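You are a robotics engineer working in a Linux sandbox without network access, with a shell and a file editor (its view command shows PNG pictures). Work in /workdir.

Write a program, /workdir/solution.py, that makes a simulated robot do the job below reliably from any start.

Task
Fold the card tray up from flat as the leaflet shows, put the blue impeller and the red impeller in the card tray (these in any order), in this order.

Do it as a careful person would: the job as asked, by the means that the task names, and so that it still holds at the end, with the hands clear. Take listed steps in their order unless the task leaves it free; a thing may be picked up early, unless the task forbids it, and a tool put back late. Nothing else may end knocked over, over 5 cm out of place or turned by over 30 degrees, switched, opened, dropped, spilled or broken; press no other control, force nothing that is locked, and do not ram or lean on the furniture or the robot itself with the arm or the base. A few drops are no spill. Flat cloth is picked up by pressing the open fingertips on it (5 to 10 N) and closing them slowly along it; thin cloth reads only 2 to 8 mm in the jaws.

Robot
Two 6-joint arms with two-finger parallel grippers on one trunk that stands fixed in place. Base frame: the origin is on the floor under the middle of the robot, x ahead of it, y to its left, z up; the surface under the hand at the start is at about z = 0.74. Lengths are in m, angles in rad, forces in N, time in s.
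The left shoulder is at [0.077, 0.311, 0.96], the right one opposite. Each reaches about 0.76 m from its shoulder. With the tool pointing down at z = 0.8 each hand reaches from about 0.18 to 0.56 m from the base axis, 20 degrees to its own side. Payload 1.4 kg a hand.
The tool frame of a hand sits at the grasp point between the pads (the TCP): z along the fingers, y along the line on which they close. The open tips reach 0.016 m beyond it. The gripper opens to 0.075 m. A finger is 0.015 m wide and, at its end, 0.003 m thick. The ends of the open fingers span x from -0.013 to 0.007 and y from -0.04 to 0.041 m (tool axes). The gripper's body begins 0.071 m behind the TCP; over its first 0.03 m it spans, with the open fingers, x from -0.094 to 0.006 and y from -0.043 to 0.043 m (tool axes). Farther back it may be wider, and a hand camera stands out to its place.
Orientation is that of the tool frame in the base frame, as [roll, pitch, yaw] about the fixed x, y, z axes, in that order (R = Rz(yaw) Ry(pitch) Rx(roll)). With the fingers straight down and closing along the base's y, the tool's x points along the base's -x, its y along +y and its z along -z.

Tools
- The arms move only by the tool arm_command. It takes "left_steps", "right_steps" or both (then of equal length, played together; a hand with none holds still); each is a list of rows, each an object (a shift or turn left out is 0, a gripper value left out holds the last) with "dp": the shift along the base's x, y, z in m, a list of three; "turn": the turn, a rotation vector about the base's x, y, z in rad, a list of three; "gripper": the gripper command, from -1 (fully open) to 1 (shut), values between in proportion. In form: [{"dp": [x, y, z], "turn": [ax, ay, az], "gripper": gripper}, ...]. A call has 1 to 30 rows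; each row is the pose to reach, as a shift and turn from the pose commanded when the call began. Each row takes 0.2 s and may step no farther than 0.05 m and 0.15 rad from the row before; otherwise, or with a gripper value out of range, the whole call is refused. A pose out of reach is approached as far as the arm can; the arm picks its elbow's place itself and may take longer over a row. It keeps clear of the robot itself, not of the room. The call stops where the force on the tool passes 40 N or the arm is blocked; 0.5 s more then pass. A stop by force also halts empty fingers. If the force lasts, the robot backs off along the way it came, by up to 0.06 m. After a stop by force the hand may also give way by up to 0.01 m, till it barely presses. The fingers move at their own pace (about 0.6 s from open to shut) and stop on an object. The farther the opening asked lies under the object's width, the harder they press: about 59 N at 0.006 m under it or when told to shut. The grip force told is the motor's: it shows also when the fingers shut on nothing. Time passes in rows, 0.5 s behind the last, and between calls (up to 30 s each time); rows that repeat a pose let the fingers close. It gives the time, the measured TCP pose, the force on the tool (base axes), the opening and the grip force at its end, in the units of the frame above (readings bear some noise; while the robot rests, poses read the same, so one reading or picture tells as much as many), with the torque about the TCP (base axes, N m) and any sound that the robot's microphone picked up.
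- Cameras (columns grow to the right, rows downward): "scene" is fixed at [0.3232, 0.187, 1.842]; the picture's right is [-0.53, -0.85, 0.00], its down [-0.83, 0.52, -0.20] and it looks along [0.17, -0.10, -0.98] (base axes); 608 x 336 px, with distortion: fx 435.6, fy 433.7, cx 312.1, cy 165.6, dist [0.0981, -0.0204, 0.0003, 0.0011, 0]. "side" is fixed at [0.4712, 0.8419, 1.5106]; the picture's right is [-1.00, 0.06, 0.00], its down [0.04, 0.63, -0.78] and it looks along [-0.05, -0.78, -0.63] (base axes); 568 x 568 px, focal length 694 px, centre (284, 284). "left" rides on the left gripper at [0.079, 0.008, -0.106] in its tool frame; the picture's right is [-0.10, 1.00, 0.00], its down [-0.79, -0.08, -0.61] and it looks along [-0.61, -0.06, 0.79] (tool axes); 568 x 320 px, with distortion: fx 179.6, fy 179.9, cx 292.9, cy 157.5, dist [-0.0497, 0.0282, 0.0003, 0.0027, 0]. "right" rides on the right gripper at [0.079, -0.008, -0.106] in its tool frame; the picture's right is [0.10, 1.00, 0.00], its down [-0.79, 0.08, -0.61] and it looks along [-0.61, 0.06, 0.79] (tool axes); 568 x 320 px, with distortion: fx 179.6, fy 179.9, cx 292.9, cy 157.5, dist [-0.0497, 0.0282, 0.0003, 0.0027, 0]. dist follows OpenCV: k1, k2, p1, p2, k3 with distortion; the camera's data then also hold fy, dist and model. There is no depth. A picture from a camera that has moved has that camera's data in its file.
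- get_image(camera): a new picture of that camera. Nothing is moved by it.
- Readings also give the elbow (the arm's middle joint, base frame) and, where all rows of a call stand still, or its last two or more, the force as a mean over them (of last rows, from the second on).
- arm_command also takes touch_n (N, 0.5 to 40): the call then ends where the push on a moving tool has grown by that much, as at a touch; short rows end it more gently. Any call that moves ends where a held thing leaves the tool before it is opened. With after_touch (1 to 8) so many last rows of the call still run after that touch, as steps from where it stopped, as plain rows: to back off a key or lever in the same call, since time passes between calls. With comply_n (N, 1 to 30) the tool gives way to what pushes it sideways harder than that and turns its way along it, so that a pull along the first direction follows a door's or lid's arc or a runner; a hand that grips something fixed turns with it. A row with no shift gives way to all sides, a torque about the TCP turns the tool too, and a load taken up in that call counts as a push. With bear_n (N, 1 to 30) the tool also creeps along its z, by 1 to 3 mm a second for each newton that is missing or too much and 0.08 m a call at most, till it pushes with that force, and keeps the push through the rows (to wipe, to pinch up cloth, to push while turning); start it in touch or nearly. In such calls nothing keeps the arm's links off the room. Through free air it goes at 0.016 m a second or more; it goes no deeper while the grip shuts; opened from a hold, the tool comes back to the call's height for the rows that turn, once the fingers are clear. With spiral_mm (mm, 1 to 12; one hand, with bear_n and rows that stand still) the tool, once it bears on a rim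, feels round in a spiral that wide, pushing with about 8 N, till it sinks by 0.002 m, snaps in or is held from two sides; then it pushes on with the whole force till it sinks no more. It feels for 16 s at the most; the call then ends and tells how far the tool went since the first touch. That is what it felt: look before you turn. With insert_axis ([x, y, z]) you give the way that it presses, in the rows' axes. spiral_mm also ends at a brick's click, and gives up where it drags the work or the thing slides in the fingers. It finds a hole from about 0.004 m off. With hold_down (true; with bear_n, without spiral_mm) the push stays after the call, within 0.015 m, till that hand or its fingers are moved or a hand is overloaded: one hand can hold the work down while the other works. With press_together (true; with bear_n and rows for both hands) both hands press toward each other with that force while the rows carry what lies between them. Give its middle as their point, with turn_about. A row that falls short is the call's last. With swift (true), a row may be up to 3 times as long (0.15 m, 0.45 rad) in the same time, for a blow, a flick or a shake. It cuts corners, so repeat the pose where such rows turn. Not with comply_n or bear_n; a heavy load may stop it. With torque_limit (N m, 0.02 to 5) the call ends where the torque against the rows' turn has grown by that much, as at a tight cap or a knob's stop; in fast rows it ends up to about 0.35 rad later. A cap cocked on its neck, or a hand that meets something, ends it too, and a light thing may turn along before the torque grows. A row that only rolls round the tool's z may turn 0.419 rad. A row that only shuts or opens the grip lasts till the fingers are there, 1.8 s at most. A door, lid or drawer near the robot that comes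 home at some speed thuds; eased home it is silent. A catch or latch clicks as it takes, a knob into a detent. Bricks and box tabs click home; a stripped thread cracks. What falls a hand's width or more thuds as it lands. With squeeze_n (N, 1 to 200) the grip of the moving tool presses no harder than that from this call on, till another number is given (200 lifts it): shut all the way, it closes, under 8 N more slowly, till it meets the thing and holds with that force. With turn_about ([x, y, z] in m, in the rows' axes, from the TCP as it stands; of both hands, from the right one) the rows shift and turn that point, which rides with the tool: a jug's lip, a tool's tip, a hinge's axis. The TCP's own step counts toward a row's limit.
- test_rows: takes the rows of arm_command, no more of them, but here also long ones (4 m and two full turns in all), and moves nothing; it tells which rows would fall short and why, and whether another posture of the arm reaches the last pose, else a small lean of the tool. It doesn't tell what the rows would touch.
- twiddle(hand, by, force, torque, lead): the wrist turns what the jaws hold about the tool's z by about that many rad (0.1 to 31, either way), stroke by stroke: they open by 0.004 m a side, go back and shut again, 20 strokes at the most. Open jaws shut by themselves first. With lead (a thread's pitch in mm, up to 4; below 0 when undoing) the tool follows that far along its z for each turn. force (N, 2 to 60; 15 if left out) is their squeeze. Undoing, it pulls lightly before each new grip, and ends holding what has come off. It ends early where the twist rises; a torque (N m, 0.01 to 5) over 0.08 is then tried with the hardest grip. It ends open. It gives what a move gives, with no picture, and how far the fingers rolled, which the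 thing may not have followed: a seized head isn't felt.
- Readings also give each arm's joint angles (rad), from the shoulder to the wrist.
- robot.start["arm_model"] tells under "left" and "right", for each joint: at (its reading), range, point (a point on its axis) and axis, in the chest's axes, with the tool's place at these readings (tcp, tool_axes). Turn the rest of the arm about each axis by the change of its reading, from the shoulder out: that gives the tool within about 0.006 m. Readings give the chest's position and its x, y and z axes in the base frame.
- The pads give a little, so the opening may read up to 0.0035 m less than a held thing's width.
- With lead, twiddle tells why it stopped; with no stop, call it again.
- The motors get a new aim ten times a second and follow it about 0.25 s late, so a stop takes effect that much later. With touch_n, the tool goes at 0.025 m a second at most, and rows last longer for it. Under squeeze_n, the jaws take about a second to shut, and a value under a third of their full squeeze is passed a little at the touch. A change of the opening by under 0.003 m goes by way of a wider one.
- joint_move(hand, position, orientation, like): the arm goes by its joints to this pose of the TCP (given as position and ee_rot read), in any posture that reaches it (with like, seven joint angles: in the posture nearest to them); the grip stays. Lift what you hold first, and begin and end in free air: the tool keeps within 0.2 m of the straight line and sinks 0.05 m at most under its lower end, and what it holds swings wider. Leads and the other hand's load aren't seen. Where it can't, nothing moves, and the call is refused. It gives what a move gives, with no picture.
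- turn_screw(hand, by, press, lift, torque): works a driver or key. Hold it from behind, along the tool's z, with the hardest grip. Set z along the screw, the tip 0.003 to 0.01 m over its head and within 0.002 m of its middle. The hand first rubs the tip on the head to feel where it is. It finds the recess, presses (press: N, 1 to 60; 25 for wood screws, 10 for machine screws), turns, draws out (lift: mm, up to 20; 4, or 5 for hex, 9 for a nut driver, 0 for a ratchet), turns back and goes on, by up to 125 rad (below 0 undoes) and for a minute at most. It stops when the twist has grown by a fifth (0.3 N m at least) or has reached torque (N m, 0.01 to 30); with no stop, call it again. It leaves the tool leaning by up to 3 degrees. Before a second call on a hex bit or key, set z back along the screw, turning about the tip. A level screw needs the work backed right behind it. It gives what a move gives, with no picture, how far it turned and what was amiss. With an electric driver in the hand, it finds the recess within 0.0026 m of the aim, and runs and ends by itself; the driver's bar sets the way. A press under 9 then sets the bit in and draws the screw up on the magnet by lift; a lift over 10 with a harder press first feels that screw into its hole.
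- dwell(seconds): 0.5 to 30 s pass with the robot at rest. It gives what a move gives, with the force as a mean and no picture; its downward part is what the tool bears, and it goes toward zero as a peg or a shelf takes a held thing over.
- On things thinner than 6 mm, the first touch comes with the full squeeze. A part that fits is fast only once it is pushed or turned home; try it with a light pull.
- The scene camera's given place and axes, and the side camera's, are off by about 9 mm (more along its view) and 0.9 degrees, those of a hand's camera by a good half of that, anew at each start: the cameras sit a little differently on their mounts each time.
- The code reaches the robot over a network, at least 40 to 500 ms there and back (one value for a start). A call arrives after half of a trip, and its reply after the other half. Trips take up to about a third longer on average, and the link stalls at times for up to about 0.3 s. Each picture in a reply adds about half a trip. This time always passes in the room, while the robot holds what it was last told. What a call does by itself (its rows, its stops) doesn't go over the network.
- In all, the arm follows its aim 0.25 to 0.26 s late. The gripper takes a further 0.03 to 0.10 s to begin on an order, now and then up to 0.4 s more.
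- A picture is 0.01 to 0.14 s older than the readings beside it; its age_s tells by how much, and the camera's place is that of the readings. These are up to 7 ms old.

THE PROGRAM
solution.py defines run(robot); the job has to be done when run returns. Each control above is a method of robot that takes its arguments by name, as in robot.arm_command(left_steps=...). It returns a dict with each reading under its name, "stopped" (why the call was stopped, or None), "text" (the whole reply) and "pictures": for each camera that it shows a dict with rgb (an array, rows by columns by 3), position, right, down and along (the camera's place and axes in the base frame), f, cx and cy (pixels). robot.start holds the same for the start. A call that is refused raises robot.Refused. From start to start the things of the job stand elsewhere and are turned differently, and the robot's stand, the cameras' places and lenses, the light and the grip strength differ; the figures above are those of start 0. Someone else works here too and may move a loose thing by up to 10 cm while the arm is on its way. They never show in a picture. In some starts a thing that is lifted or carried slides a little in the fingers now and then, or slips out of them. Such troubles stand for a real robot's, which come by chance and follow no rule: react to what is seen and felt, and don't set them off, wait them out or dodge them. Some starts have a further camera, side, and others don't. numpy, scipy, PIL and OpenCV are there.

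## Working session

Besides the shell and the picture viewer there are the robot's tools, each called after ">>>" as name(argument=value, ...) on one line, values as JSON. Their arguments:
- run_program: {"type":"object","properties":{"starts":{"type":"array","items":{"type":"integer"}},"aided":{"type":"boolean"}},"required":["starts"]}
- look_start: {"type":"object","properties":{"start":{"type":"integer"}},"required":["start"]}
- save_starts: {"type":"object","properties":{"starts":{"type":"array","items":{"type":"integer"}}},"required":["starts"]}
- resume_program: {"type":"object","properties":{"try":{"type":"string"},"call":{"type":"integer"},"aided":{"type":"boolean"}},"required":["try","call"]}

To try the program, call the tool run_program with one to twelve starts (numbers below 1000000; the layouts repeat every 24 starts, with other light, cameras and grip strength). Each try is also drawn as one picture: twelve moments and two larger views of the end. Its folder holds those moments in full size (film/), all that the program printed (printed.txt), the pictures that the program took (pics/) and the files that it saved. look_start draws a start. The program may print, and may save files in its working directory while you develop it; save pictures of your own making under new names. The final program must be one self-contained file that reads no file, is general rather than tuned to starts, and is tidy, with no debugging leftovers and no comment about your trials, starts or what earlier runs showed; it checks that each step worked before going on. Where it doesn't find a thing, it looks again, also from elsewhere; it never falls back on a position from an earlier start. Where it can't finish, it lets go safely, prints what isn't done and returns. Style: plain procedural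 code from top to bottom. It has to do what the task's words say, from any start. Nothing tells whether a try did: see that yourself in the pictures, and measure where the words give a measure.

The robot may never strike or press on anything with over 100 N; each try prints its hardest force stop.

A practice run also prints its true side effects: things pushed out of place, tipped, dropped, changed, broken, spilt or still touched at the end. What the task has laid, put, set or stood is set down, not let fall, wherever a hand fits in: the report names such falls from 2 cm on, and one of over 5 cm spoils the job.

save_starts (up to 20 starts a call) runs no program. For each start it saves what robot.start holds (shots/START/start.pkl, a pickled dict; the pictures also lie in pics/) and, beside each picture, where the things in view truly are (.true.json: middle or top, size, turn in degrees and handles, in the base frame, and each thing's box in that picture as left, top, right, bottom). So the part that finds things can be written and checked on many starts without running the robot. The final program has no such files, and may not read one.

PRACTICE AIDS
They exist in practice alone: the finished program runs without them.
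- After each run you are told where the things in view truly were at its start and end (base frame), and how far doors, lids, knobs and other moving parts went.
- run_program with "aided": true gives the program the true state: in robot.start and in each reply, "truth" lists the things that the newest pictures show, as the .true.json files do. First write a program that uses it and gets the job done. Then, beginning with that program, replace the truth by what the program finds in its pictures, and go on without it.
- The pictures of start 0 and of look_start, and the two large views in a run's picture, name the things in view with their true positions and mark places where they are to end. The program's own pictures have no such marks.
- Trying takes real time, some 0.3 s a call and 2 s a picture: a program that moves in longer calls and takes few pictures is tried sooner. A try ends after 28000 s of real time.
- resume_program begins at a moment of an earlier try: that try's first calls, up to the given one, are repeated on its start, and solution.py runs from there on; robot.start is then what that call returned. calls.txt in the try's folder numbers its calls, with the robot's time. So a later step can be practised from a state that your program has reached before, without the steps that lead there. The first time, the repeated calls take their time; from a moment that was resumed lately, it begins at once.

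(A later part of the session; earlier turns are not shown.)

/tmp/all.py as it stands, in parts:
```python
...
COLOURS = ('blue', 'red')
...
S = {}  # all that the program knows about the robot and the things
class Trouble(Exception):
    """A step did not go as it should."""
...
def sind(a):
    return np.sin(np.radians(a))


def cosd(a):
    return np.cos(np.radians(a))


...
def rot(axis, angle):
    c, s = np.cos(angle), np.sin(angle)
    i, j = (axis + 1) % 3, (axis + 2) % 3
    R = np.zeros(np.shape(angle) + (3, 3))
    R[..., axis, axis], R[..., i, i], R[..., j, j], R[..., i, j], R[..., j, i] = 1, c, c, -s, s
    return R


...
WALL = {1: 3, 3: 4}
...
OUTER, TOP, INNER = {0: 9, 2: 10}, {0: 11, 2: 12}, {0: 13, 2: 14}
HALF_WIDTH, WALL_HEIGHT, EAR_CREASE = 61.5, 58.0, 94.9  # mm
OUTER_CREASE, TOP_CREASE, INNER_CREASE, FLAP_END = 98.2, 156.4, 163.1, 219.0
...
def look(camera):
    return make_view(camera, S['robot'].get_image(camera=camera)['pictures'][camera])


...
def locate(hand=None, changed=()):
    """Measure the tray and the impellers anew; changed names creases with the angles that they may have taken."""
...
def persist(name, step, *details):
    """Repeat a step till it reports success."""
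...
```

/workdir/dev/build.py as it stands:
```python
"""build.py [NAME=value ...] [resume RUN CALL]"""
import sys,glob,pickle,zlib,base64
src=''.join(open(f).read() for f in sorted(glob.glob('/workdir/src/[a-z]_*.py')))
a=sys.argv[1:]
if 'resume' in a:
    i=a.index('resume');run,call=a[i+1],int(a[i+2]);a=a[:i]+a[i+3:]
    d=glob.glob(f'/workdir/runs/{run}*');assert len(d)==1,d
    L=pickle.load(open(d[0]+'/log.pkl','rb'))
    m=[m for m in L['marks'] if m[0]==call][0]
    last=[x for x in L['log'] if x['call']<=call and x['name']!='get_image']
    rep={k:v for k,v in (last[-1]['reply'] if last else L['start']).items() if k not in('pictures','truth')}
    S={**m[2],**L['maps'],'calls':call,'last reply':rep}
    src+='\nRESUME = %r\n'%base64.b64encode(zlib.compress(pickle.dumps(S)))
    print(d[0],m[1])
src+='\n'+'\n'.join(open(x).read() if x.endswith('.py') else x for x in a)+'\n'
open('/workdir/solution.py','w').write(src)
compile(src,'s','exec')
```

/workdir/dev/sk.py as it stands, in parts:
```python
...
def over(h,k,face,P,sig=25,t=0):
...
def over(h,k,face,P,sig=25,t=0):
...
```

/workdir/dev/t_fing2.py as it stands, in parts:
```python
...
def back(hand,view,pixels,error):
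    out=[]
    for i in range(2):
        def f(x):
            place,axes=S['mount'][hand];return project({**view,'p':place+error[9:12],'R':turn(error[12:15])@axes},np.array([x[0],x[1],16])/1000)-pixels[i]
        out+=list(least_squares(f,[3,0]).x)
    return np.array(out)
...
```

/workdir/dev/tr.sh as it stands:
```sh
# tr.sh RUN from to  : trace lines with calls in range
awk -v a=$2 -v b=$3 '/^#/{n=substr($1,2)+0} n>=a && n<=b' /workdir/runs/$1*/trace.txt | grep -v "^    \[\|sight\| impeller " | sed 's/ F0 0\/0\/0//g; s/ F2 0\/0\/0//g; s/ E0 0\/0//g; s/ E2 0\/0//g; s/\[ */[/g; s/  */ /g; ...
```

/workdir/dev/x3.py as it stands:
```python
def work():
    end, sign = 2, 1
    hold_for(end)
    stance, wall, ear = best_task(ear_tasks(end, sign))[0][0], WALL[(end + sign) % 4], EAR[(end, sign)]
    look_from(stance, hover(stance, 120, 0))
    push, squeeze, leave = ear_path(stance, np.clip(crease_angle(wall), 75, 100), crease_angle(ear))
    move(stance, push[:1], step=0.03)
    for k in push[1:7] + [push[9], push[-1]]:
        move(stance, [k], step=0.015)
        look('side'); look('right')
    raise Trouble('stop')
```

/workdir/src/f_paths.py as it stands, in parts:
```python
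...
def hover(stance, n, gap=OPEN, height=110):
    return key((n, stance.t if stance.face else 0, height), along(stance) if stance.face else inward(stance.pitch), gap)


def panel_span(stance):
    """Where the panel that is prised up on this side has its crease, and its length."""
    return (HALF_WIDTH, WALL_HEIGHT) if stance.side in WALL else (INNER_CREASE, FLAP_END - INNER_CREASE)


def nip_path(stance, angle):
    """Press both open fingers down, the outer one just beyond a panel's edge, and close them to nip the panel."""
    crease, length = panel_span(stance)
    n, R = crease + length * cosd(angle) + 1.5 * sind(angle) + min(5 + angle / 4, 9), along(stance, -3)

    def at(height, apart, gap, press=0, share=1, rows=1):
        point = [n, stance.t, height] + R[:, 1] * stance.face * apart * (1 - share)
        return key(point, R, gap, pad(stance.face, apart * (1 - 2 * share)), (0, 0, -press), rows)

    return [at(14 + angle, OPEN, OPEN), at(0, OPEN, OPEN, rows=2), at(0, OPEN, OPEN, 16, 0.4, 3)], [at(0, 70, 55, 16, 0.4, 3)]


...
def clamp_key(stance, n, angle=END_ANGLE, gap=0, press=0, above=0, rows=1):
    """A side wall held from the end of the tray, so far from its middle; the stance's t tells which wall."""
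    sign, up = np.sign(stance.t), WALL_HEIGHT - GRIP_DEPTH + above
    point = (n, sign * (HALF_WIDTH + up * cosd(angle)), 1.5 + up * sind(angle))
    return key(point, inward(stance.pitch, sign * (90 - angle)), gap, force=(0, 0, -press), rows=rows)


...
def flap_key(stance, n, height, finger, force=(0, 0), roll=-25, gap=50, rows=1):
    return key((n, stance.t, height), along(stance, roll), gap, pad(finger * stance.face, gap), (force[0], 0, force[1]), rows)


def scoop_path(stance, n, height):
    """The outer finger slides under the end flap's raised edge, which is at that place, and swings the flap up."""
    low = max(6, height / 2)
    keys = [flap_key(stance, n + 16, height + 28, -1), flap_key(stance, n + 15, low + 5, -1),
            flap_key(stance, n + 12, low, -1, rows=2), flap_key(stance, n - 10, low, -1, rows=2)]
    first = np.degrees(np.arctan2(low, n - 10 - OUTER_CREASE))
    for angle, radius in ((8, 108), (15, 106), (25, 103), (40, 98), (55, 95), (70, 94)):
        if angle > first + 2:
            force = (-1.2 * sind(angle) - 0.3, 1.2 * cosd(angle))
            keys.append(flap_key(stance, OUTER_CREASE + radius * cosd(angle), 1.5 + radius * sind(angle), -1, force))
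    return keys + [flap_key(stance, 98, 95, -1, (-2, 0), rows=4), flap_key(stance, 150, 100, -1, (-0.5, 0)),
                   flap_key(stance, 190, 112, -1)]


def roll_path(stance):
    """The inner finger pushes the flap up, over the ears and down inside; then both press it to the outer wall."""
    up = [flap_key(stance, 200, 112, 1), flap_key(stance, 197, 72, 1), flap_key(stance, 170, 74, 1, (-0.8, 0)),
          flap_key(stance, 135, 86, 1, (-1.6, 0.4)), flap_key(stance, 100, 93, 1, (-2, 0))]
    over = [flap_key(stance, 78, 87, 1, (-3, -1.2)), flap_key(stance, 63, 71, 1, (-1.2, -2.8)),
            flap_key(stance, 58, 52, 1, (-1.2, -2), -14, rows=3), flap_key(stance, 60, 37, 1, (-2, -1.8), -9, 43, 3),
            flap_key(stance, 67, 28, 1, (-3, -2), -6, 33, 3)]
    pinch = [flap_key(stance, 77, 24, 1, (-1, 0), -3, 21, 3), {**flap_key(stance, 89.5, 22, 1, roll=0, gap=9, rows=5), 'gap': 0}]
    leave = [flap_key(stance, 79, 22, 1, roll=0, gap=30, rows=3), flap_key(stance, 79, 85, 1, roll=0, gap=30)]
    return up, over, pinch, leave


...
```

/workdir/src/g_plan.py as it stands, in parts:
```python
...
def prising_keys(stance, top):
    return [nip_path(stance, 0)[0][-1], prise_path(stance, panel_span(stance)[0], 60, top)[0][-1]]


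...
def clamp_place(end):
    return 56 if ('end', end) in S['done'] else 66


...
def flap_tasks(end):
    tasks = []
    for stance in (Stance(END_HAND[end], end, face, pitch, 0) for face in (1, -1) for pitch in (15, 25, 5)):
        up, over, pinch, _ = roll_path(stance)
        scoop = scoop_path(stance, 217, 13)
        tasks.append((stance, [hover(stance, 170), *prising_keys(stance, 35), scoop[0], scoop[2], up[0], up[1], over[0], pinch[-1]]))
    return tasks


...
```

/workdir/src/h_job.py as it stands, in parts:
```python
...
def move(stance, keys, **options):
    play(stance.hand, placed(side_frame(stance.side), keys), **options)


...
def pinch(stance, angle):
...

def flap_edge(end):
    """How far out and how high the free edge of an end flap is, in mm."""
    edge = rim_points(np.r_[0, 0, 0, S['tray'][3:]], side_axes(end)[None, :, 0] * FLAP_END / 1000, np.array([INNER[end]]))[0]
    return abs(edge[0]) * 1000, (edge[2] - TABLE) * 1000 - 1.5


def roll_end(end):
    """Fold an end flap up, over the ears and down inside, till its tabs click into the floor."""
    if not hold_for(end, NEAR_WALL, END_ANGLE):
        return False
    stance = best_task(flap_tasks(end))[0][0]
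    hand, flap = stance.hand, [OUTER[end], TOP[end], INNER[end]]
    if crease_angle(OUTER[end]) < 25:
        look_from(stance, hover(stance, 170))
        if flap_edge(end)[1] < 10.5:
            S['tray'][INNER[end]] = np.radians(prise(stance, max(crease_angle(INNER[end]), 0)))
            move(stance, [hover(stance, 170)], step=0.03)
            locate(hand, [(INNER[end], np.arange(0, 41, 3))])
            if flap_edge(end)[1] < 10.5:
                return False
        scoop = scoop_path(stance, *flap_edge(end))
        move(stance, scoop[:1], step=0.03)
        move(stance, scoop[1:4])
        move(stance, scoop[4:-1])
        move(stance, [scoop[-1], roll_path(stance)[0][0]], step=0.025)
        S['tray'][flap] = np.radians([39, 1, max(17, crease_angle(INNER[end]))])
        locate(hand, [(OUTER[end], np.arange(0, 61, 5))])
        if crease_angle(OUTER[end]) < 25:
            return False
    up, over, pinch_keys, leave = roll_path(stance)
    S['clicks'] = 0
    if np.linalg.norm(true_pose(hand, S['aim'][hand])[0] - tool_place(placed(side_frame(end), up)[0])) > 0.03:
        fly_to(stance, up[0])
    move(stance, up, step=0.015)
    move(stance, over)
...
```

View /workdir/start0/pics/000_scene.png

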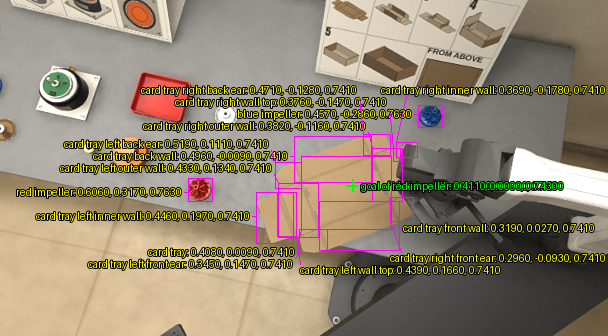

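```bash
cd /workdir; mkdir -p bak; cp -r src bak/src_042; python3 - <<'E'
import re
def sub(f,a,b,n=1):
    s=open(f).read(); assert s.count(a)>=1,(f,a); open(f,'w').write(s.replace(a,b) if n==0 else s.replace(a,b,n))
s=open('src/f_paths.py').read()
i=s.index('def scoop_path');j=s.index('def roll_path')
s=s[:i]+'''def tipped(k, pivot, lift):
    """A way point of the holding hand with the tray tipped about its edge at n = pivot, the far flap's edge so high."""
    R, edge = rot(1, lift / (pivot + FLAP_END)), np.array([pivot / 1000, 0, 0])
    return {**k, 'p': edge + R @ (k['p'] - edge), 'R': R @ k['R']}


def scoop_path(stance):
    """The outer finger goes under the end flap of the tipped tray, and later swings the flap up and lets it spring back."""
    under = [flap_key(stance, n, height, -1, roll=-35, gap=70) for n, height in ((240, 45), (232, 14), (192, 14))]
    swing = [flap_key(stance, OUTER_CREASE + radius * cosd(angle), 1.5 + radius * sind(angle), -1,
                      (-1.2 * sind(angle) - 0.3, 1.2 * cosd(angle)), roll, gap)
             for angle, radius, roll, gap in ((25, 97, -33, 70), (40, 96, -30, 60), (55, 95, -27, 50), (70, 94, -25, 50))]
    return under, swing + [flap_key(stance, 98, 95, -1, (-2, 0), rows=4), flap_key(stance, 150, 100, -1, (-0.5, 0)),
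                           flap_key(stance, 195, 112, -1)]


'''+s[j:]
s=s.replace("up = [flap_key(stance, 200, 112, 1), flap_key(stance, 197, 72, 1), flap_key(stance, 170, 74, 1, (-0.8, 0)),","up = [flap_key(stance, 214, 112, 1), flap_key(stance, 210, 58, 1), flap_key(stance, 172, 66, 1, (-0.8, 0)),")
s=s.replace('''def panel_span(stance):
    """Where the panel that is prised up on this side has its crease, and its length."""
    return (HALF_WIDTH, WALL_HEIGHT) if stance.side in WALL else (INNER_CREASE, FLAP_END - INNER_CREASE)


''','')
s=s.replace('''    crease, length = panel_span(stance)
    n, R = crease + length * cosd(angle)''','''    n, R = HALF_WIDTH + WALL_HEIGHT * cosd(angle)''')
open('src/f_paths.py','w').write(s)
sub('src/g_plan.py','panel_span(stance)[0]','HALF_WIDTH')
sub('src/g_plan.py','''        scoop = scoop_path(stance, 217, 13)
        tasks.append((stance, [hover(stance, 170), *prising_keys(stance, 35), scoop[0], scoop[2], up[0], up[1], over[0], pinch[-1]]))''','''        under = scoop_path(stance)[0]
        tasks.append((stance, [hover(stance, 170), *under, up[0], up[1], over[0], pinch[-1]]))''')
s=open('src/h_job.py').read()
i=s.index('def flap_edge');j=s.index('def roll_end')
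s=s[:i]+s[j:]
i=s.index('        if flap_edge(end)[1] < 10.5:');j=s.index('        locate(hand, [(OUTER[end], np.arange(0, 61, 5))])')
s=s[:i]+'''        under, swing = scoop_path(stance)
        holder = S['holder']
        grip = clamp_key(holder, clamp_place(holder.side), 84)
        move(stance, under[:1], step=0.03)
        move(holder, [grip, tipped(grip, OUTER_CREASE if ('end', holder.side) in S['done'] else FLAP_END, 52)], step=0.006)
        DEBUG_LOOK
        move(stance, under[1:])
        DEBUG_LOOK
        move(holder, [{**grip, 'rows': 4}, clamp_key(holder, clamp_place(holder.side), press=15)], step=0.006)
        DEBUG_LOOK
        move(stance, swing[:-1])
        move(stance, [swing[-1], roll_path(stance)[0][0]], step=0.025)
        S['tray'][flap] = np.radians([38, 2, 2])
'''.replace('DEBUG_LOOK',"look('side')")+s[j:]
open('src/h_job.py','w').write(s)
E
python3 dev/build.py resume 042_start16 276; ls runs/042_start16/pics | head -5; ls runs/042_start16/pics | grep -c side
```

```text
/workdir/runs/042_start16 ('end', 0)
000_left.json
000_left.png
000_right.json
000_right.png
000_scene.json
130
```

>>> resume_program(try="042_start16", call=276, aided=true)

```text
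start 16: the program ran to its end; ended at 779 s after 256 calls; force stops 3, the hardest at 40 N; side effects: none; picture: runs/043_start16/film.png
truly, at the start (base frame, m): card tray middle [0.452, 0.013, 0.741], turned 90.0 degrees; blue impeller middle [0.731, -0.324, 0.763], turned 85.0 degrees; card tray inside top [0.448, 0.013, 0.743], turned 90.0 degrees; red impeller middle [0.301, 0.288, 0.763], turned 134.0 degrees; card tray right back ear middle [0.362, 0.135, 0.741], turned to 0.0 degrees (shut 90.0, open 0.0); card tray right wall top middle [0.451, 0.173, 0.741], turned to 0.0 degrees (shut 90.0, open 0.0); card tray right outer wall middle [0.451, 0.141, 0.741], turned to 0.0 degrees (shut 90.0, open 0.0); card tray right inner wall middle [0.45, 0.205, 0.741], turned to 0.0 degrees (shut 90.0, open 0.0); card tray back wall middle [0.361, 0.013, 0.741], turned to 0.0 degrees (shut 90.0, open 0.0); card tray right front ear middle [0.54, 0.136, 0.741], turned to 0.0 degrees (shut 90.0, open 0.0); new disc middle [0.46, 0.39, 0.748], turned -82.0 degrees; card tray left back ear middle [0.363, -0.11, 0.741], turned to 0.0 degrees (shut 90.0, open 0.0); card tray front wall middle [0.542, 0.014, 0.741], turned to 0.0 degrees (shut 90.0, open 0.0); card tray left outer wall middle [0.453, -0.114, 0.741], turned to 0.0 degrees (shut 90.0, open 0.0); card tray left wall top middle [0.453, -0.147, 0.741], turned to 0.0 degrees (shut 90.0, open 0.0); card tray left inner wall middle [0.453, -0.178, 0.741], turned to 0.0 degrees (shut 90.0, open 0.0)
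truly, at the end (base frame, m): card tray middle [0.396, -0.066, 0.741], turned 102.0 degrees; blue impeller middle [0.731, -0.324, 0.763], turned 85.0 degrees; card tray inside top [0.392, -0.067, 0.743], turned 102.0 degrees; red impeller middle [0.301, 0.288, 0.763], turned 134.0 degrees; new disc middle [0.46, 0.39, 0.748], turned -82.0 degrees; scrap tray middle [0.465, 0.56, 0.752], turned -90.0 degrees; card tray left inner wall middle [0.436, -0.253, 0.744], turned to 1.2 degrees (shut 90.0, open 0.0); card tray left back ear middle [0.374, -0.177, 0.775], turned to 70.1 degrees (shut 90.0, open 0.0); card tray left wall top middle [0.429, -0.222, 0.742], turned to 1.2 degrees (shut 90.0, open 0.0); card tray left outer wall middle [0.423, -0.19, 0.742], turned to 0.6 degrees (shut 90.0, open 0.0)
truly, parts that move: card tray right back ear turns from 90 (shut) to 0 (open) degrees: 0 at the start, 0 to 159.5 on the way, 86.1 at the end; card tray right wall top turns from 90 (shut) to 0 (open) degrees: 0 at the start, 0 to 118.6 on the way, 66.4 at the end; card tray right outer wall turns from 90 (shut) to 0 (open) degrees: 0 at the start, 0 to 90.4 on the way, 17.3 at the end; card tray right inner wall turns from 90 (shut) to 0 (open) degrees: 0 at the start, 0 to 60.5 on the way, 28.1 at the end; card tray back wall turns from 90 (shut) to 0 (open) degrees: 0 at the start, 0 to 129.4 on the way, 74.4 at the end; card tray right front ear turns from 90 (shut) to 0 (open) degrees: 0 at the start, -36 to 157.6 on the way, 85.6 at the end; card tray left back ear turns from 90 (shut) to 0 (open) degrees: 0 at the start, 0 to 157.7 on the way, 70.1 at the end; card tray front wall turns from 90 (shut) to 0 (open) degrees: 0 at the start, 0 to 150.7 on the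 way, 84.6 at the end
roll_end: stopped in row 2 (left hand): the force on the tool passed its limit at 40 N (the readings are from after the stop); the commanded pose is now the measured one
roll_end: stopped in row 5 (left hand): the force on the tool passed its limit at 40 N (the readings are from after the stop); the commanded pose is now the measured one
Not done: roll_end did not work
t 779 9 {('up', 1): 5, ('up', 3): 3, ('end', 0): 13}
```

```bash
cd /workdir; bash dev/tr.sh 043_start16 276 312 190
```

```text
#276 t429 ==== STEP ('end', 0)
#277 t430 r [-66 63 33] err [1 2 -3] F [-1 0 -13] gap 2.0/52 @385,-25,95.8 W 88/86 E0 86/86 E2 80/85 F2 1/0/0
#278 t434 fly left @385,-25,95.8 W 88/86 E0 86/86 E2 80/85 F2 1/0/0
#281 t434 LOOK @383,-21,96.2 W 88/86 E0 86/86 E2 80/85 F2 1/0/0 | true @385,-25,95.8 W 88/86 E0 86/86 E2 80/85 F2 1/0/0
#282 t436 l [240 0 45] err [0 -1 -3] F [1 0 2] gap 69.9/0 @385,-25,95.8 W 88/86 E0 86/86 E2 80/85 F2 1/0/0
#283 t438 r [-71 65 51] err [-2 2 -1] F [0 0 2] gap 2.0/52 @386,-28,96.1 W 79/86 E0 86/86 E2 80/85 F2 3/1/1
#285 t440 l [192 0 14] err [1 1 -4] F [0 0 0] gap 69.9/0 @386,-28,96.1 W 79/86 E0 86/86 E2 80/85 F2 3/1/1
#287 t443 r [-66 63 33] err [-2 0 -3] F [0 0 -13] gap 2.0/52 @390,-27,95.5 W 88/86 E0 86/86 E2 80/85 F0 10/5/5 F2 1/1/1
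#289 t447 l [150 0 100] err [-2 1 0] F [0 0 1] gap 50.2/0 @390,-27,95.5 W 88/86 E0 86/86 E2 80/85 F0 60/3/2 F2 1/1/1
#290 t449 l [214 0 112] err [-1 0 -1] F [1 0 1] gap 50.2/0 @389,-27,95.5 W 88/86 E0 86/86 E2 80/85 F0 38/1/1 F2 1/1/1
#293 t449 LOOK @385,-23,96.1 W 88/86 E0 86/86 E2 80/85 F0 38/1/1 F2 1/1/1 | true @389,-27,95.5 W 88/86 E0 86/86 E2 80/85 F0 38/1/1 F2 1/1/1
#294 t453 l [100 0 93] err [-5 -2 2] F [0 0 1] gap 50.2/0 @389,-27,95.5 W 88/85 E0 90/90 E2 80/85 F0 90/4/3 F2 1/1/1
#295 t457 l [67 0 28] err [-4 -2 5] F [-3 0 -3] gap 31.9/2 @389,-27,95.5 W 88/86 E0 90/90 E2 80/85 F0 90/100/43 F2 1/1/1
#296 t459 l [89 0 22] err [-10 -3 6] F [1 -1 -4] gap 20.3/50 @390,-27,95.5 W 88/86 E0 90/90 E2 80/85 F0 90/99/60 F2 1/1/1
#297 t460 l [79 0 22] err [-11 -4 5] F [1 0 -2] gap 30.4/1 @390,-27,95.5 W 88/86 E0 89/89 E2 80/85 F0 89/98/55 F2 1/1/1
#298 t461 l [79 0 85] err [1 1 -3] F [0 0 0] gap 30.2/0 @389,-27,95.5 W 88/86 E0 86/86 E2 80/85 F0 61/63/32 F2 1/1/1
#301 t461 LOOK @387,-25,95.9 W 88/86 E0 86/86 E2 80/85 F0 61/63/32 F2 1/1/1 | true @389,-27,95.5 W 88/86 E0 86/86 E2 80/85 F0 61/63/32 F2 1/1/1
#301 t461 ==== -> False
#301 t461 ==== STEP ('end', 0)
#302 t463 r [-66 63 33] err [1 3 -3] F [-1 0 -11] gap 2.0/52 @389,-27,95.5 W 88/86 E0 87/86 E2 80/85 F0 61/63/32 F2 1/1/1
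#303 t465 fly left @389,-27,95.8 W 88/86 E0 86/86 E2 80/85 F0 48/56/30 F2 1/1/1
#304 t468 l [100 0 93] err [-7 0 3] F [0 0 0] gap 50.2/0 @389,-27,95.8 W 89/86 E0 86/86 E2 80/85 F0 48/56/30 F2 1/1/1
#305 t471 l [67 0 28] err [7 1 34] F [-11 -4 -21] gap 35.1/9 @389,-27,95.9 W 88/86 E0 91/95 E2 80/85 F0 52/89/26 F2 1/1/1
 ** ['stopped in row 2 (left hand): the force on the tool passed its limit at 40 N (the readings are from after the stop); the commanded pose is now the measured one']
#306 t472 TROUBLE stopped in row 2 (left hand): the force on the tool passed its limit at 40 N (the readings are from after the stop); the commanded pose is now the measured one ['roll_end',
#310 t482 fly left @391,-28,96.1 W 74/86 E0 86/86 E2 80/85 F0 42/56/30 F2 1/1/1
#312 t486 fly right @391,-28,96.0 W ?/? E0 ?/? E2 ?/85 F0 ?/56/30 F2 1/1/1
```

```bash
cd /workdir; python3 - <<'E'
s=open('src/f_paths.py').read()
i=s.index('def scoop_path');j=s.index('def roll_path')
s=s[:i]+'''def scoop_path(stance):
    """The outer finger goes under the end flap of the tipped tray. Once that is level again, the inner finger
    pins the flap at its last crease to bend it there; then the outer one swings the flap up and lets it spring back."""
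    under = [flap_key(stance, n, height, -1, roll=-35, gap=70) for n, height in ((240, 45), (232, 14), (192, 14))]
    bend = [flap_key(stance, 194, 12, -1, roll=-27, gap=42, rows=3), flap_key(stance, 161, 16, 1, (0, -2), -15, 42, 2),
            flap_key(stance, 162, 3, 1, (0, -6), 0, 42, 3), flap_key(stance, 162, 3, 1, (-1, -10), 18, 38, 4),
            flap_key(stance, 162, 3, 1, (-1, -10), 18, 38, 3), flap_key(stance, 160, 12, 1, (0, 0), -5, 42, 3),
            flap_key(stance, 188, 22, -1, roll=-25, gap=60, rows=3)]
    swing = [flap_key(stance, OUTER_CREASE + radius * cosd(angle), 1.5 + radius * sind(angle), -1,
                      (-1.2 * sind(angle) - 0.3, 1.2 * cosd(angle))) for angle, radius in ((25, 95), (40, 94), (55, 92), (70, 92))]
    return under, bend, swing + [flap_key(stance, 96, 92, -1, (-2, 0), rows=4), flap_key(stance, 150, 100, -1, (-0.5, 0)),
                                 flap_key(stance, 195, 112, -1)]


'''+s[j:]
s=s.replace("up = [flap_key(stance, 214, 112, 1), flap_key(stance, 210, 58, 1), flap_key(stance, 172, 66, 1, (-0.8, 0)),","up = [flap_key(stance, 200, 112, 1), flap_key(stance, 197, 68, 1), flap_key(stance, 168, 72, 1, (-0.8, 0)),")
open('src/f_paths.py','w').write(s)
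s=open('src/h_job.py').read()
s=s.replace("under, swing = scoop","under, bend, swing = scoop").replace("        look('side')\n","")
s=s.replace("        move(stance, swing[:-1])","        move(stance, bend)\n        move(stance, swing[:-1])").replace("[38, 2, 2]","[38, 3, 28]")
open('src/h_job.py','w').write(s)
E
cat > dev/x4.py <<'E'
whole_move = move
def move(stance, keys, **options):
    import inspect
    if inspect.stack()[1].function == 'roll_end' and len(keys) > 3:
        for k in keys:
            whole_move(stance, [k], **options)
    else:
        whole_move(stance, keys, **options)
def work():
    for end in (0, 2):
        if not roll_end(end):
            raise Trouble('x')
        S['done'].add(('end', end))
    for colour in COLOURS:
        persist(colour, put_in, colour)
E
python3 dev/build.py dev/x4.py resume 042_start16 276
```

```text
/workdir/runs/042_start16 ('end', 0)
```

>>> resume_program(try="042_start16", call=276, aided=true)

```text
start 16: the program ran to its end; ended at 602 s after 131 calls; force stops 0; side effects: none; picture: runs/044_start16/film.png
truly, at the start (base frame, m): card tray middle [0.452, 0.013, 0.741], turned 90.0 degrees; blue impeller middle [0.731, -0.324, 0.763], turned 85.0 degrees; card tray inside top [0.448, 0.013, 0.743], turned 90.0 degrees; red impeller middle [0.301, 0.288, 0.763], turned 134.0 degrees; card tray right back ear middle [0.362, 0.135, 0.741], turned to 0.0 degrees (shut 90.0, open 0.0); card tray right wall top middle [0.451, 0.173, 0.741], turned to 0.0 degrees (shut 90.0, open 0.0); card tray right outer wall middle [0.451, 0.141, 0.741], turned to 0.0 degrees (shut 90.0, open 0.0); card tray right inner wall middle [0.45, 0.205, 0.741], turned to 0.0 degrees (shut 90.0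, open 0.0); card tray back wall middle [0.361, 0.013, 0.741], turned to 0.0 degrees (shut 90.0, open 0.0); card tray right front ear middle [0.54, 0.136, 0.741], turned to 0.0 degrees (shut 90.0, open 0.0); new disc middle [0.46, 0.39, 0.748], turned -82.0 degrees; card tray left back ear middle [0.363, -0.11, 0.741], turned to 0.0 degrees (shut 90.0, open 0.0); card tray front wall middle [0.542, 0.014, 0.741], turned to 0.0 degrees (shut 90.0, open 0.0); card tray left outer wall middle [0.453, -0.114, 0.741], turned to 0.0 degrees (shut 90.0, open 0.0); card tray left wall top middle [0.453, -0.147, 0.741], turned to 0.0 degrees (shut 90.0, open 0.0); card tray left inner wall middle [0.453, -0.178, 0.741], turned to 0.0 degrees (shut 90.0, open 0.0)
truly, at the end (base frame, m): card tray middle [0.369, -0.002, 0.741], turned 94.0 degrees; blue impeller middle [0.731, -0.324, 0.763], turned 85.0 degrees; card tray inside top [0.365, -0.002, 0.743], turned 94.0 degrees; red impeller middle [0.301, 0.288, 0.763], turned 134.0 degrees; new disc middle [0.46, 0.39, 0.748], turned -82.0 degrees; scrap tray middle [0.465, 0.56, 0.752], turned -90.0 degrees; card tray left inner wall middle [0.378, -0.137, 0.799], turned to 56.4 degrees (shut 90.0, open 0.0); card tray left wall top middle [0.379, -0.152, 0.772], turned to 39.7 degrees (shut 90.0, open 0.0); card tray right wall top middle [0.363, 0.093, 0.8], turned to 81.2 degrees (shut 90.0, open 0.0); card tray left outer wall middle [0.378, -0.125, 0.755], turned to 28.5 degrees (shut 90.0, open 0.0); card tray left back ear middle [0.341, -0.102, 0.77], turned to 83.7 degrees (shut 90.0, open 0.0)
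truly, parts that move: card tray right back ear turns from 90 (shut) to 0 (open) degrees: 0 at the start, 0 to 90.1 on the way, 89.5 at the end; card tray right wall top turns from 90 (shut) to 0 (open) degrees: 0 at the start, 0 to 83.7 on the way, 81.2 at the end; card tray right outer wall turns from 90 (shut) to 0 (open) degrees: 0 at the start, -0.2 to 90.4 on the way, 89.6 at the end; card tray right inner wall turns from 90 (shut) to 0 (open) degrees: 0 at the start, 0 to 107.6 on the way, 98 at the end; card tray back wall turns from 90 (shut) to 0 (open) degrees: 0 at the start, 0 to 89.5 on the way, 89.1 at the end; card tray right front ear turns from 90 (shut) to 0 (open) degrees: 0 at the start, 0 to 90.1 on the way, 89.5 at the end; card tray left back ear turns from 90 (shut) to 0 (open) degrees: 0 at the start, 0 to 90 on the way, 83.7 at the end; card tray front wall turns from 90 (shut) to 0 (open) degrees: 0 at the start, 0 to 91.1 on the way, 90.5 at the end
Not done: x
t 602 10 {('up', 1): 5, ('up', 3): 3}
```

```bash
cd /workdir; bash dev/tr.sh 044_start16 276 420 190 | sed 's/@[0-9,.-]* //g' | cut -c1-140
```

```text
#277 t430 r [-66 63 33] err [1 2 -3] F [-1 0 -12] gap 2.0/52 W 88/86 E0 86/86 E2 80/85 F2 1/0/0
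#278 t434 fly left W 88/86 E0 86/86 E2 80/85 F2 1/0/0
#281 t434 LOOK W 88/86 E0 86/86 E2 80/85 F2 1/0/0 | true W 88/86 E0 86/86 E2 80/85 F2 1/0/0
#282 t436 l [240 0 45] err [0 0 -3] F [0 0 0] gap 69.9/0 W 88/86 E0 86/86 E2 80/85 F2 1/0/0
#283 t438 r [-71 65 51] err [-2 2 -1] F [0 0 2] gap 2.0/52 W 79/86 E0 86/86 E2 80/85 F2 3/1/1
#284 t440 l [192 0 14] err [1 1 -4] F [0 0 0] gap 69.9/0 W 79/86 E0 86/86 E2 80/85 F2 3/1/1
#285 t442 r [-66 63 33] err [-2 0 -3] F [0 0 -13] gap 2.0/53 W 88/86 E0 86/86 E2 80/85 F0 11/6/5 F2 1/1/1
#286 t443 l [194 0 12] err [3 2 -4] F [-1 0 0] gap 42.0/0 W 88/86 E0 86/86 E2 80/85 F0 10/6/6 F2 1/1/1
#287 t445 l [161 0 16] err [4 3 -2] F [-1 -1 -4] gap 42.3/0 W 88/86 E0 86/86 E2 80/85 F0 5/7/7 F2 1/1/1
#288 t446 l [162 0 3] err [1 3 5] F [-2 -2 -14] gap 42.6/3 W 88/86 E0 86/86 E2 80/85 F0 0/6/26 F2 1/1/1
#289 t447 l [162 0 3] err [0 3 8] F [-1 -1 -15] gap 40.6/15 W 88/86 E0 86/86 E2 80/85 F0 0/2/50 F2 1/1/1
#290 t448 l [162 0 3] err [0 3 8] F [-1 -1 -15] gap 40.3/14 W 88/86 E0 86/86 E2 80/85 F0 0/1/50 F2 1/1/1
#291 t450 l [160 0 12] err [5 1 -2] F [0 1 2] gap 42.0/1 W 88/86 E0 86/86 E2 80/85 F0 0/1/29 F2 1/1/1
#292 t452 l [188 0 22] err [10 3 -5] F [-2 0 1] gap 60.3/1 W 88/86 E0 86/86 E2 80/85 F0 1/4/31 F2 1/1/1
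#293 t453 l [184 0 42] err [1 0 1] F [-2 0 -1] gap 50.2/1 W 88/86 E0 86/86 E2 80/85 F0 11/6/34 F2 1/1/1
#294 t454 l [170 0 62] err [1 0 -2] F [-1 0 1] gap 50.5/1 W 88/86 E0 86/86 E2 80/85 F0 19/8/38 F2 1/1/1
#295 t455 l [151 0 77] err [4 0 0] F [-3 -1 -2] gap 50.5/1 W 88/86 E0 86/86 E2 80/85 F0 32/9/41 F2 1/1/1
#296 t456 l [130 0 88] err [1 0 2] F [-2 -1 -2] gap 50.5/1 W 88/86 E0 86/86 E2 80/85 F0 47/11/44 F2 1/1/1
#297 t457 l [96 0 92] err [-4 0 0] F [-2 0 -1] gap 50.2/0 W 88/86 E0 88/88 E2 80/85 F0 78/8/36 F2 1/1/1
#298 t459 l [150 0 100] err [-1 1 0] F [0 0 0] gap 50.2/0 W 88/86 E0 86/86 E2 80/85 F0 49/3/26 F2 1/1/1
#299 t460 l [200 0 112] err [0 1 -3] F [0 0 0] gap 50.2/0 W 88/86 E0 86/86 E2 80/85 F0 36/1/24 F2 1/1/1
#302 t460 LOOK W 88/86 E0 86/86 E2 80/85 F0 36/1/24 F2 1/1/1 | true W 88/86 E0 86/86 E2 80/85 F0 36/1/24 F2 1/1/1
#303 t462 l [200 0 112] err [1 5 -6] F [1 0 1] gap 50.2/0 W 88/86 E0 86/86 E2 80/85 F0 36/1/24 F2 1/1/1
#304 t463 l [197 0 68] err [0 2 -3] F [0 0 0] gap 50.2/0 W 88/86 E0 86/86 E2 80/85 F0 36/1/24 F2 1/1/1
#305 t464 l [168 0 72] err [-2 0 -2] F [1 0 1] gap 50.2/0 W 88/86 E0 86/86 E2 80/85 F0 39/2/24 F2 1/1/1
#306 t466 l [135 0 86] err [-5 -1 3] F [0 0 1] gap 50.2/0 W 88/86 E0 87/86 E2 80/85 F0 60/3/28 F2 1/1/1
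#307 t467 l [100 0 93] err [-5 0 0] F [0 1 2] gap 50.2/0 W 88/85 E0 89/88 E2 80/85 F0 82/4/28 F2 1/1/1
#308 t468 l [78 0 87] err [-4 0 0] F [-1 0 0] gap 50.2/0 W 88/85 E0 90/90 E2 80/85 F0 90/10/39 F2 1/1/1
#309 t469 l [63 0 71] err [1 0 -1] F [-2 0 -3] gap 50.2/0 W 88/85 E0 90/90 E2 80/85 F0 90/30/57 F2 1/1/1
#310 t470 l [58 0 52] err [-6 -1 2] F [0 0 -2] gap 50.2/0 W 88/85 E0 90/90 E2 80/85 F0 90/55/56 F2 1/1/1
#311 t472 l [60 0 37] err [-8 -2 4] F [-1 0 -3] gap 42.9/1 W 88/85 E0 90/89 E2 80/85 F0 89/70/57 F2 1/1/1
#312 t473 l [67 0 28] err [-6 -2 3] F [-2 0 -3] gap 33.1/2 W 88/85 E0 90/90 E2 80/85 F0 90/84/61 F2 1/1/1
#313 t476 l [90 0 22] err [-5 -2 5] F [0 -1 -3] gap 8.7/53 W 88/85 E0 90/90 E2 80/85 F0 90/73/108 F2 1/1/1
#314 t478 l [79 0 22] err [-1 -1 1] F [0 0 -2] gap 29.6/0 W 88/85 E0 90/90 E2 80/85 F0 90/73/106 F2 1/1/1
#315 t479 l [79 0 85] err [2 1 -2] F [0 0 2] gap 29.6/0 W 88/85 E0 90/90 E2 80/85 F0 90/73/106 F2 1/1/1
#316 t482 fly left W 88/85 E0 90/90 E2 80/85 F0 90/73/106 F2 1/1/1
#317 t483 l [94 0 92] err [0 1 -3] F [0 0 0] gap 0.0/40 W 88/85 E0 90/90 E2 80/85 F0 90/73/106 F2 1/1/1
#318 t484 l [94 0 72] err [1 1 -3] F [0 0 1] gap 0.0/40 W 88/85 E0 90/90 E2 80/85 F0 90/73/106 F2 1/1/1
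#319 t485 l [94 0 62] err [0 2 0] F [0 0 -1] gap 0.0/40 W 88/85 E0 90/90 E2 80/85 F0 90/78/101 F2 1/1/1
 ** ['heard: click, click']
#320 t487 l [94 0 62] err [0 1 -1] F [0 0 -8] gap 0.0/40 W 88/85 E0 90/90 E2 80/85 F0 90/81/98 F2 1/1/1
#321 t488 l [94 0 62] err [0 1 -1] F [0 0 -16] gap 0.0/40 W 88/85 E0 90/90 E2 80/85 F0 90/81/98 F2 1/1/1
#322 t489 l [94 0 62] err [-1 1 -1] F [0 0 -16] gap 0.0/40 W 88/85 E0 90/90 E2 80/85 F0 90/81/98 F2 1/1/1
#323 t491 l [94 0 92] err [-2 0 0] F [0 0 -2] gap 0.0/40 W 88/85 E0 90/90 E2 80/85 F0 90/81/98 F2 1/1/1
#324 t492 l [130 0 110] err [-1 2 -2] F [0 0 0] gap 0.0/40 W 88/85 E0 90/90 E2 80/85 F0 90/81/98 F2 1/1/1
#327 t492 LOOK W 88/85 E0 90/90 E2 80/85 F0 90/81/98 F2 1/1/1 | true W 88/85 E0 90/90 E2 80/85 F0 90/81/98 F2 1/1/1
#328 t495 r [-66 68 33] err [0 2 1] F [1 -1 -2] gap 36.0/0 W 88/85 E0 90/90 E2 80/85 F0 90/81/98 F2 0/1/1
#329 t496 r [-66 81 93] err [0 1 2] F [1 0 -1] gap 36.0/0 W 88/85 E0 90/90 E2 80/85 F0 90/81/98 F2 0/1/1
#329 t496 best_pose Stance(hand='left', side=0, face=0, pitch=30, t=1) [387. -25. 96.] 20
#330 t500 fly right W 88/85 E0 90/90 E2 80/85 F0 90/81/98 F2 0/1/?
#331 t502 fly left W 88/85 E0 90/90 E2 80/85 F0 90/81/98 F2 0/1/1
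#334 t502 LOOK W 88/85 E0 90/90 E2 80/85 F0 90/81/98 F2 0/1/1 | true W 88/85 E0 90/90 E2 80/85 F0 90/81/98 F2 0/1/1
#335 t504 l [56 64 78] err [-1 2 0] F [1 0 2] gap 42.0/0 W 88/85 E0 90/90 E2 80/85 F0 90/81/98 F2 0/1/1
#336 t506 l [56 63 33] err [0 3 -4] F [1 0 2] gap 2.0/52 W 88/85 E0 90/90 E2 80/85 F0 90/81/98 F2 0/1/1
#337 t509 l slide to [59 57 33] err [1 2 -4] F [1 0 2] gap 2.0/52 W 88/85 E0 90/90 E2 80/85 F0 90/81/98 F2 0/1/1
#338 t510 l [56 67 33] err [0 3 -3] F [1 0 -5] gap 2.0/52 W 88/85 E0 90/90 E2 80/85 F0 90/81/98 F2 0/1/1
#339 t511 l [56 63 33] err [3 5 -4] F [1 0 -13] gap 2.0/52 W 88/85 E0 90/90 E2 80/85 F0 90/81/98 F2 1/1/1
#340 t514 fly right W 88/85 E0 90/90 E2 80/85 F0 90/81/98 F2 1/1/1
#343 t514 LOOK W 88/85 E0 90/90 E2 80/85 F0 90/81/98 F2 1/1/1 | true W 88/85 E0 90/90 E2 80/85 F0 90/81/98 F2 1/1/1
#344 t516 r [-240 0 45] err [0 6 -3] F [0 0 1] gap 69.9/0 W 88/85 E0 ?/90 E2 80/85 F0 90/81/98 F2 1/1/1
#345 t518 l [62 65 40] err [2 3 -3] F [1 0 1] gap 2.0/52 W 88/85 E0 ?/90 E2 80/85 F0 90/81/98 F2 1/1/1
#346 t520 r [-192 0 14] err [1 0 -3] F [-1 1 2] gap 69.9/0 W 88/85 E0 ?/90 E2 80/85 F0 90/81/98 F2 -2/0/1
#347 t522 l [56 63 33] err [3 2 -4] F [0 0 -15] gap 2.0/52 W 88/85 E0 ?/90 E2 80/85 F0 90/81/98 F2 10/6/5
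#348 t523 r [-194 0 12] err [-1 0 -2] F [0 0 1] gap 42.3/0 W 88/85 E0 ?/90 E2 80/85 F0 90/81/98 F2 10/6/6
#349 t524 r [-161 0 16] err [-3 1 -1] F [0 0 -1] gap 42.3/1 W 88/85 E0 ?/90 E2 80/85 F0 90/81/98 F2 5/6/6
#350 t526 r [-162 0 3] err [-2 1 6] F [1 -2 -12] gap 42.6/3 W 88/85 E0 ?/90 E2 80/85 F0 90/81/98 F2 0/6/22
#351 t527 r [-162 0 3] err [-1 2 9] F [1 -2 -16] gap 40.6/14 W 88/85 E0 ?/90 E2 80/85 F0 90/81/98 F2 0/2/47
#352 t528 r [-162 0 3] err [-1 1 9] F [1 -2 -16] gap 40.6/14 W 88/85 E0 ?/90 E2 80/85 F0 90/81/98 F2 0/1/47
#353 t530 r [-160 0 12] err [-4 0 0] F [1 0 1] gap 42.3/0 W 88/85 E0 ?/90 E2 80/85 F0 90/81/98 F2 0/1/25
#354 t532 r [-188 0 22] err [-8 2 -1] F [2 0 0] gap 60.3/1 W 88/85 E0 ?/90 E2 80/85 F0 90/81/98 F2 3/4/29
#355 t533 r [-184 0 42] err [-1 0 1] F [1 0 0] gap 50.5/1 W 88/85 E0 ?/90 E2 80/85 F0 90/81/98 F2 11/6/33
#356 t534 r [-170 0 62] err [1 0 -1] F [1 0 1] gap 50.5/0 W 88/85 E0 ?/90 E2 80/85 F0 90/81/98 F2 20/9/37
#357 t535 r [-151 0 77] err [-2 0 1] F [2 0 1] gap 50.5/1 W 88/85 E0 ?/90 E2 80/85 F0 90/81/98 F2 32/10/39
#358 t536 r [-130 0 88] err [0 0 2] F [2 0 0] gap 50.5/0 W 88/85 E0 ?/90 E2 82/85 F0 90/81/98 F2 47/11/42
#359 t537 r [-96 0 92] err [7 -2 4] F [1 0 1] gap 50.2/1 W 88/85 E0 ?/90 E2 88/88 F0 90/81/98 F2 77/8/36
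#360 t539 r [-150 0 100] err [2 2 0] F [0 0 1] gap 50.2/0 W 88/85 E0 ?/90 E2 86/85 F0 90/81/98 F2 49/3/25
#361 t540 r [-200 0 112] err [-1 0 -4] F [0 0 0] gap 50.2/0 W 88/85 E0 ?/90 E2 86/85 F0 90/81/98 F2 35/1/22
#364 t540 LOOK W 88/85 E0 90/90 E2 86/85 F0 90/81/98 F2 35/1/22 | true W 88/85 E0 ?/90 E2 86/85 F0 90/81/98 F2 35/1/22
#365 t542 r [-200 0 112] err [1 2 -6] F [0 0 1] gap 50.2/0 W 88/85 E0 ?/90 E2 86/85 F0 90/81/98 F2 35/1/22
#366 t543 r [-197 0 68] err [1 1 -2] F [0 0 0] gap 50.2/0 W 88/85 E0 ?/90 E2 86/85 F0 90/81/98 F2 35/1/22
#367 t544 r [-168 0 72] err [2 1 1] F [0 0 0] gap 50.2/0 W 88/85 E0 ?/90 E2 86/85 F0 90/81/98 F2 40/2/23
#368 t546 r [-135 0 86] err [3 0 1] F [1 0 0] gap 50.2/0 W 88/85 E0 ?/90 E2 86/86 F0 90/81/98 F2 60/3/25
#369 t547 r [-100 0 93] err [4 1 2] F [1 0 0] gap 50.2/0 W 88/85 E0 ?/90 E2 88/89 F0 90/81/98 F2 82/4/26
#370 t548 r [-78 0 87] err [5 1 2] F [1 0 0] gap 50.2/0 W 88/85 E0 ?/90 E2 90/90 F0 90/81/98 F2 90/9/37
#371 t549 r [-63 0 71] err [1 1 -2] F [0 0 -2] gap 50.2/0 W 88/85 E0 ?/90 E2 90/90 F0 90/81/98 F2 90/29/59
#372 t550 r [-58 0 52] err [6 0 2] F [0 0 -1] gap 50.2/1 W 88/85 E0 ?/90 E2 90/90 F0 90/81/98 F2 90/51/59
#373 t552 r [-60 0 37] err [8 0 2] F [0 0 -1] gap 42.9/1 W 88/85 E0 ?/90 E2 90/90 F0 90/81/98 F2 89/65/64
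#374 t553 r [-67 0 28] err [6 0 3] F [2 0 -2] gap 33.1/2 W 88/85 E0 ?/90 E2 90/90 F0 90/81/98 F2 90/75/70
#375 t556 r [-90 0 22] err [4 -1 4] F [0 0 -2] gap 8.7/51 W 88/85 E0 ?/90 E2 90/90 F0 90/81/99 F2 90/71/109
#376 t557 r [-79 0 22] err [3 -1 2] F [0 0 -1] gap 29.6/1 W 88/85 E0 ?/90 E2 89/89 F0 90/81/99 F2 89/68/97
#377 t558 r [-79 0 85] err [1 1 0] F [0 0 1] gap 29.6/0 W 88/85 E0 ?/90 E2 86/86 F0 90/81/99 F2 51/41/58
#378 t562 fly right W 88/85 E0 ?/90 E2 86/85 F0 90/81/99 F2 40/39/57
#379 t562 r [-94 0 92] err [0 1 -2] F [0 0 0] gap 0.0/40 W 88/85 E0 ?/90 E2 86/85 F0 90/81/99 F2 40/39/57
#380 t564 r [-94 0 72] err [2 -1 1] F [0 0 0] gap 0.0/41 W 88/85 E0 ?/90 E2 86/85 F0 90/81/99 F2 32/46/69
#381 t565 r [-94 0 62] err [3 -1 1] F [0 0 0] gap 0.0/40 W 88/85 E0 ?/90 E2 86/85 F0 90/81/99 F2 27/50/76
#382 t566 r [-94 0 62] err [1 -1 -1] F [0 0 -7] gap 0.0/40 W 88/86 E0 ?/90 E2 83/85 F0 90/81/99 F2 25/51/77
#383 t567 r [-94 0 62] err [-6 7 -19] F [0 1 -7] gap 0.0/40 W 90/88 E0 ?/90 E2 84/84 F0 90/81/99 F2 14/59/87
#384 t568 r [-94 0 62] err [-6 8 -19] F [0 2 -7] gap 0.0/40 W 90/88 E0 ?/90 E2 85/84 F0 90/81/99 F2 15/59/87
#385 t570 r [-94 0 92] err [0 1 0] F [0 0 0] gap 0.0/39 W 89/88 E0 ?/90 E2 86/85 F0 90/81/99 F2 32/41/57
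#386 t571 r [-94 -30 92] err [-2 2 -1] F [0 0 1] gap 0.0/40 W 89/88 E0 ?/90 E2 86/85 F0 90/81/99 F2 32/41/57
#387 t572 r [-94 -30 72] err [-1 2 -2] F [0 0 2] gap 0.0/39 W 89/88 E0 ?/90 E2 86/85 F0 90/81/99 F2 32/41/57
#388 t574 r [-94 -30 62] err [-1 1 -2] F [0 0 2] gap 0.0/40 W 89/88 E0 ?/90 E2 86/85 F0 90/81/99 F2 32/41/57
#389 t575 r [-94 -30 62] err [-3 6 -8] F [0 0 -5] gap 0.0/41 W 89/90 E0 ?/90 E2 85/85 F0 90/81/99 F2 31/40/56
#390 t576 r [-94 -30 62] err [-5 11 -12] F [0 1 -13] gap 0.0/40 W 89/91 E0 ?/90 E2 84/85 F0 90/81/99 F2 17/40/56
#391 t577 r [-94 -30 62] err [-5 12 -12] F [0 1 -13] gap 0.0/40 W 89/91 E0 ?/90 E2 84/85 F0 90/81/99 F2 16/40/56
#392 t579 r [-94 -30 92] err [1 -1 1] F [0 0 0] gap 0.0/40 W 89/90 E0 ?/90 E2 85/85 F0 90/81/99 F2 26/40/56
#393 t580 r [-94 30 92] err [0 0 -1] F [0 0 0] gap 0.0/40 W 89/90 E0 ?/90 E2 85/85 F0 90/81/99 F2 27/40/56
#394 t582 r [-94 30 72] err [-1 1 -1] F [0 0 1] gap 0.0/40 W 89/90 E0 ?/90 E2 85/85 F0 90/81/99 F2 28/40/56
#395 t583 r [-94 30 62] err [0 1 -2] F [0 0 1] gap 0.0/40 W 89/90 E0 ?/90 E2 85/85 F0 90/81/99 F2 28/40/56
#396 t584 r [-94 30 62] err [-2 3 -6] F [0 0 -6] gap 0.0/40 W 89/90 E0 ?/90 E2 85/85 F0 90/81/99 F2 28/40/56
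#397 t585 r [-94 30 62] err [-2 3 -6] F [0 1 -15] gap 0.0/40 W 89/90 E0 ?/90 E2 85/84 F0 90/81/99 F2 28/40/56
#398 t586 r [-94 30 62] err [-2 3 -6] F [0 1 -15] gap 0.0/40 W 89/90 E0 ?/90 E2 85/84 F0 90/81/99 F2 28/40/56
#399 t588 r [-94 30 92] err [-2 1 0] F [0 0 0] gap 0.0/41 W 89/90 E0 ?/90 E2 85/84 F0 90/81/99 F2 28/40/56
#400 t589 r [-130 0 110] err [-4 2 0] F [0 0 2] gap 0.0/40 W 89/90 E0 ?/90 E2 85/84 F0 90/81/99 F2 28/40/56
#403 t589 LOOK W 89/90 E0 90/90 E2 85/84 F0 90/81/99 F2 28/40/56 | true W 89/90 E0 ?/90 E2 85/84 F0 90/81/99 F2 28/40/56
#406 t598 fly left W 89/90 E0 ?/? E2 85/84 F0 90/81/98 F2 29/40/56
#407 t602 fly right W ?/? E0 ?/? E2 ?/84 F0 ?/81/? F2 29/40/56
#407 t602 end; wall 410 s, cpu 3 s 22:01:33
```

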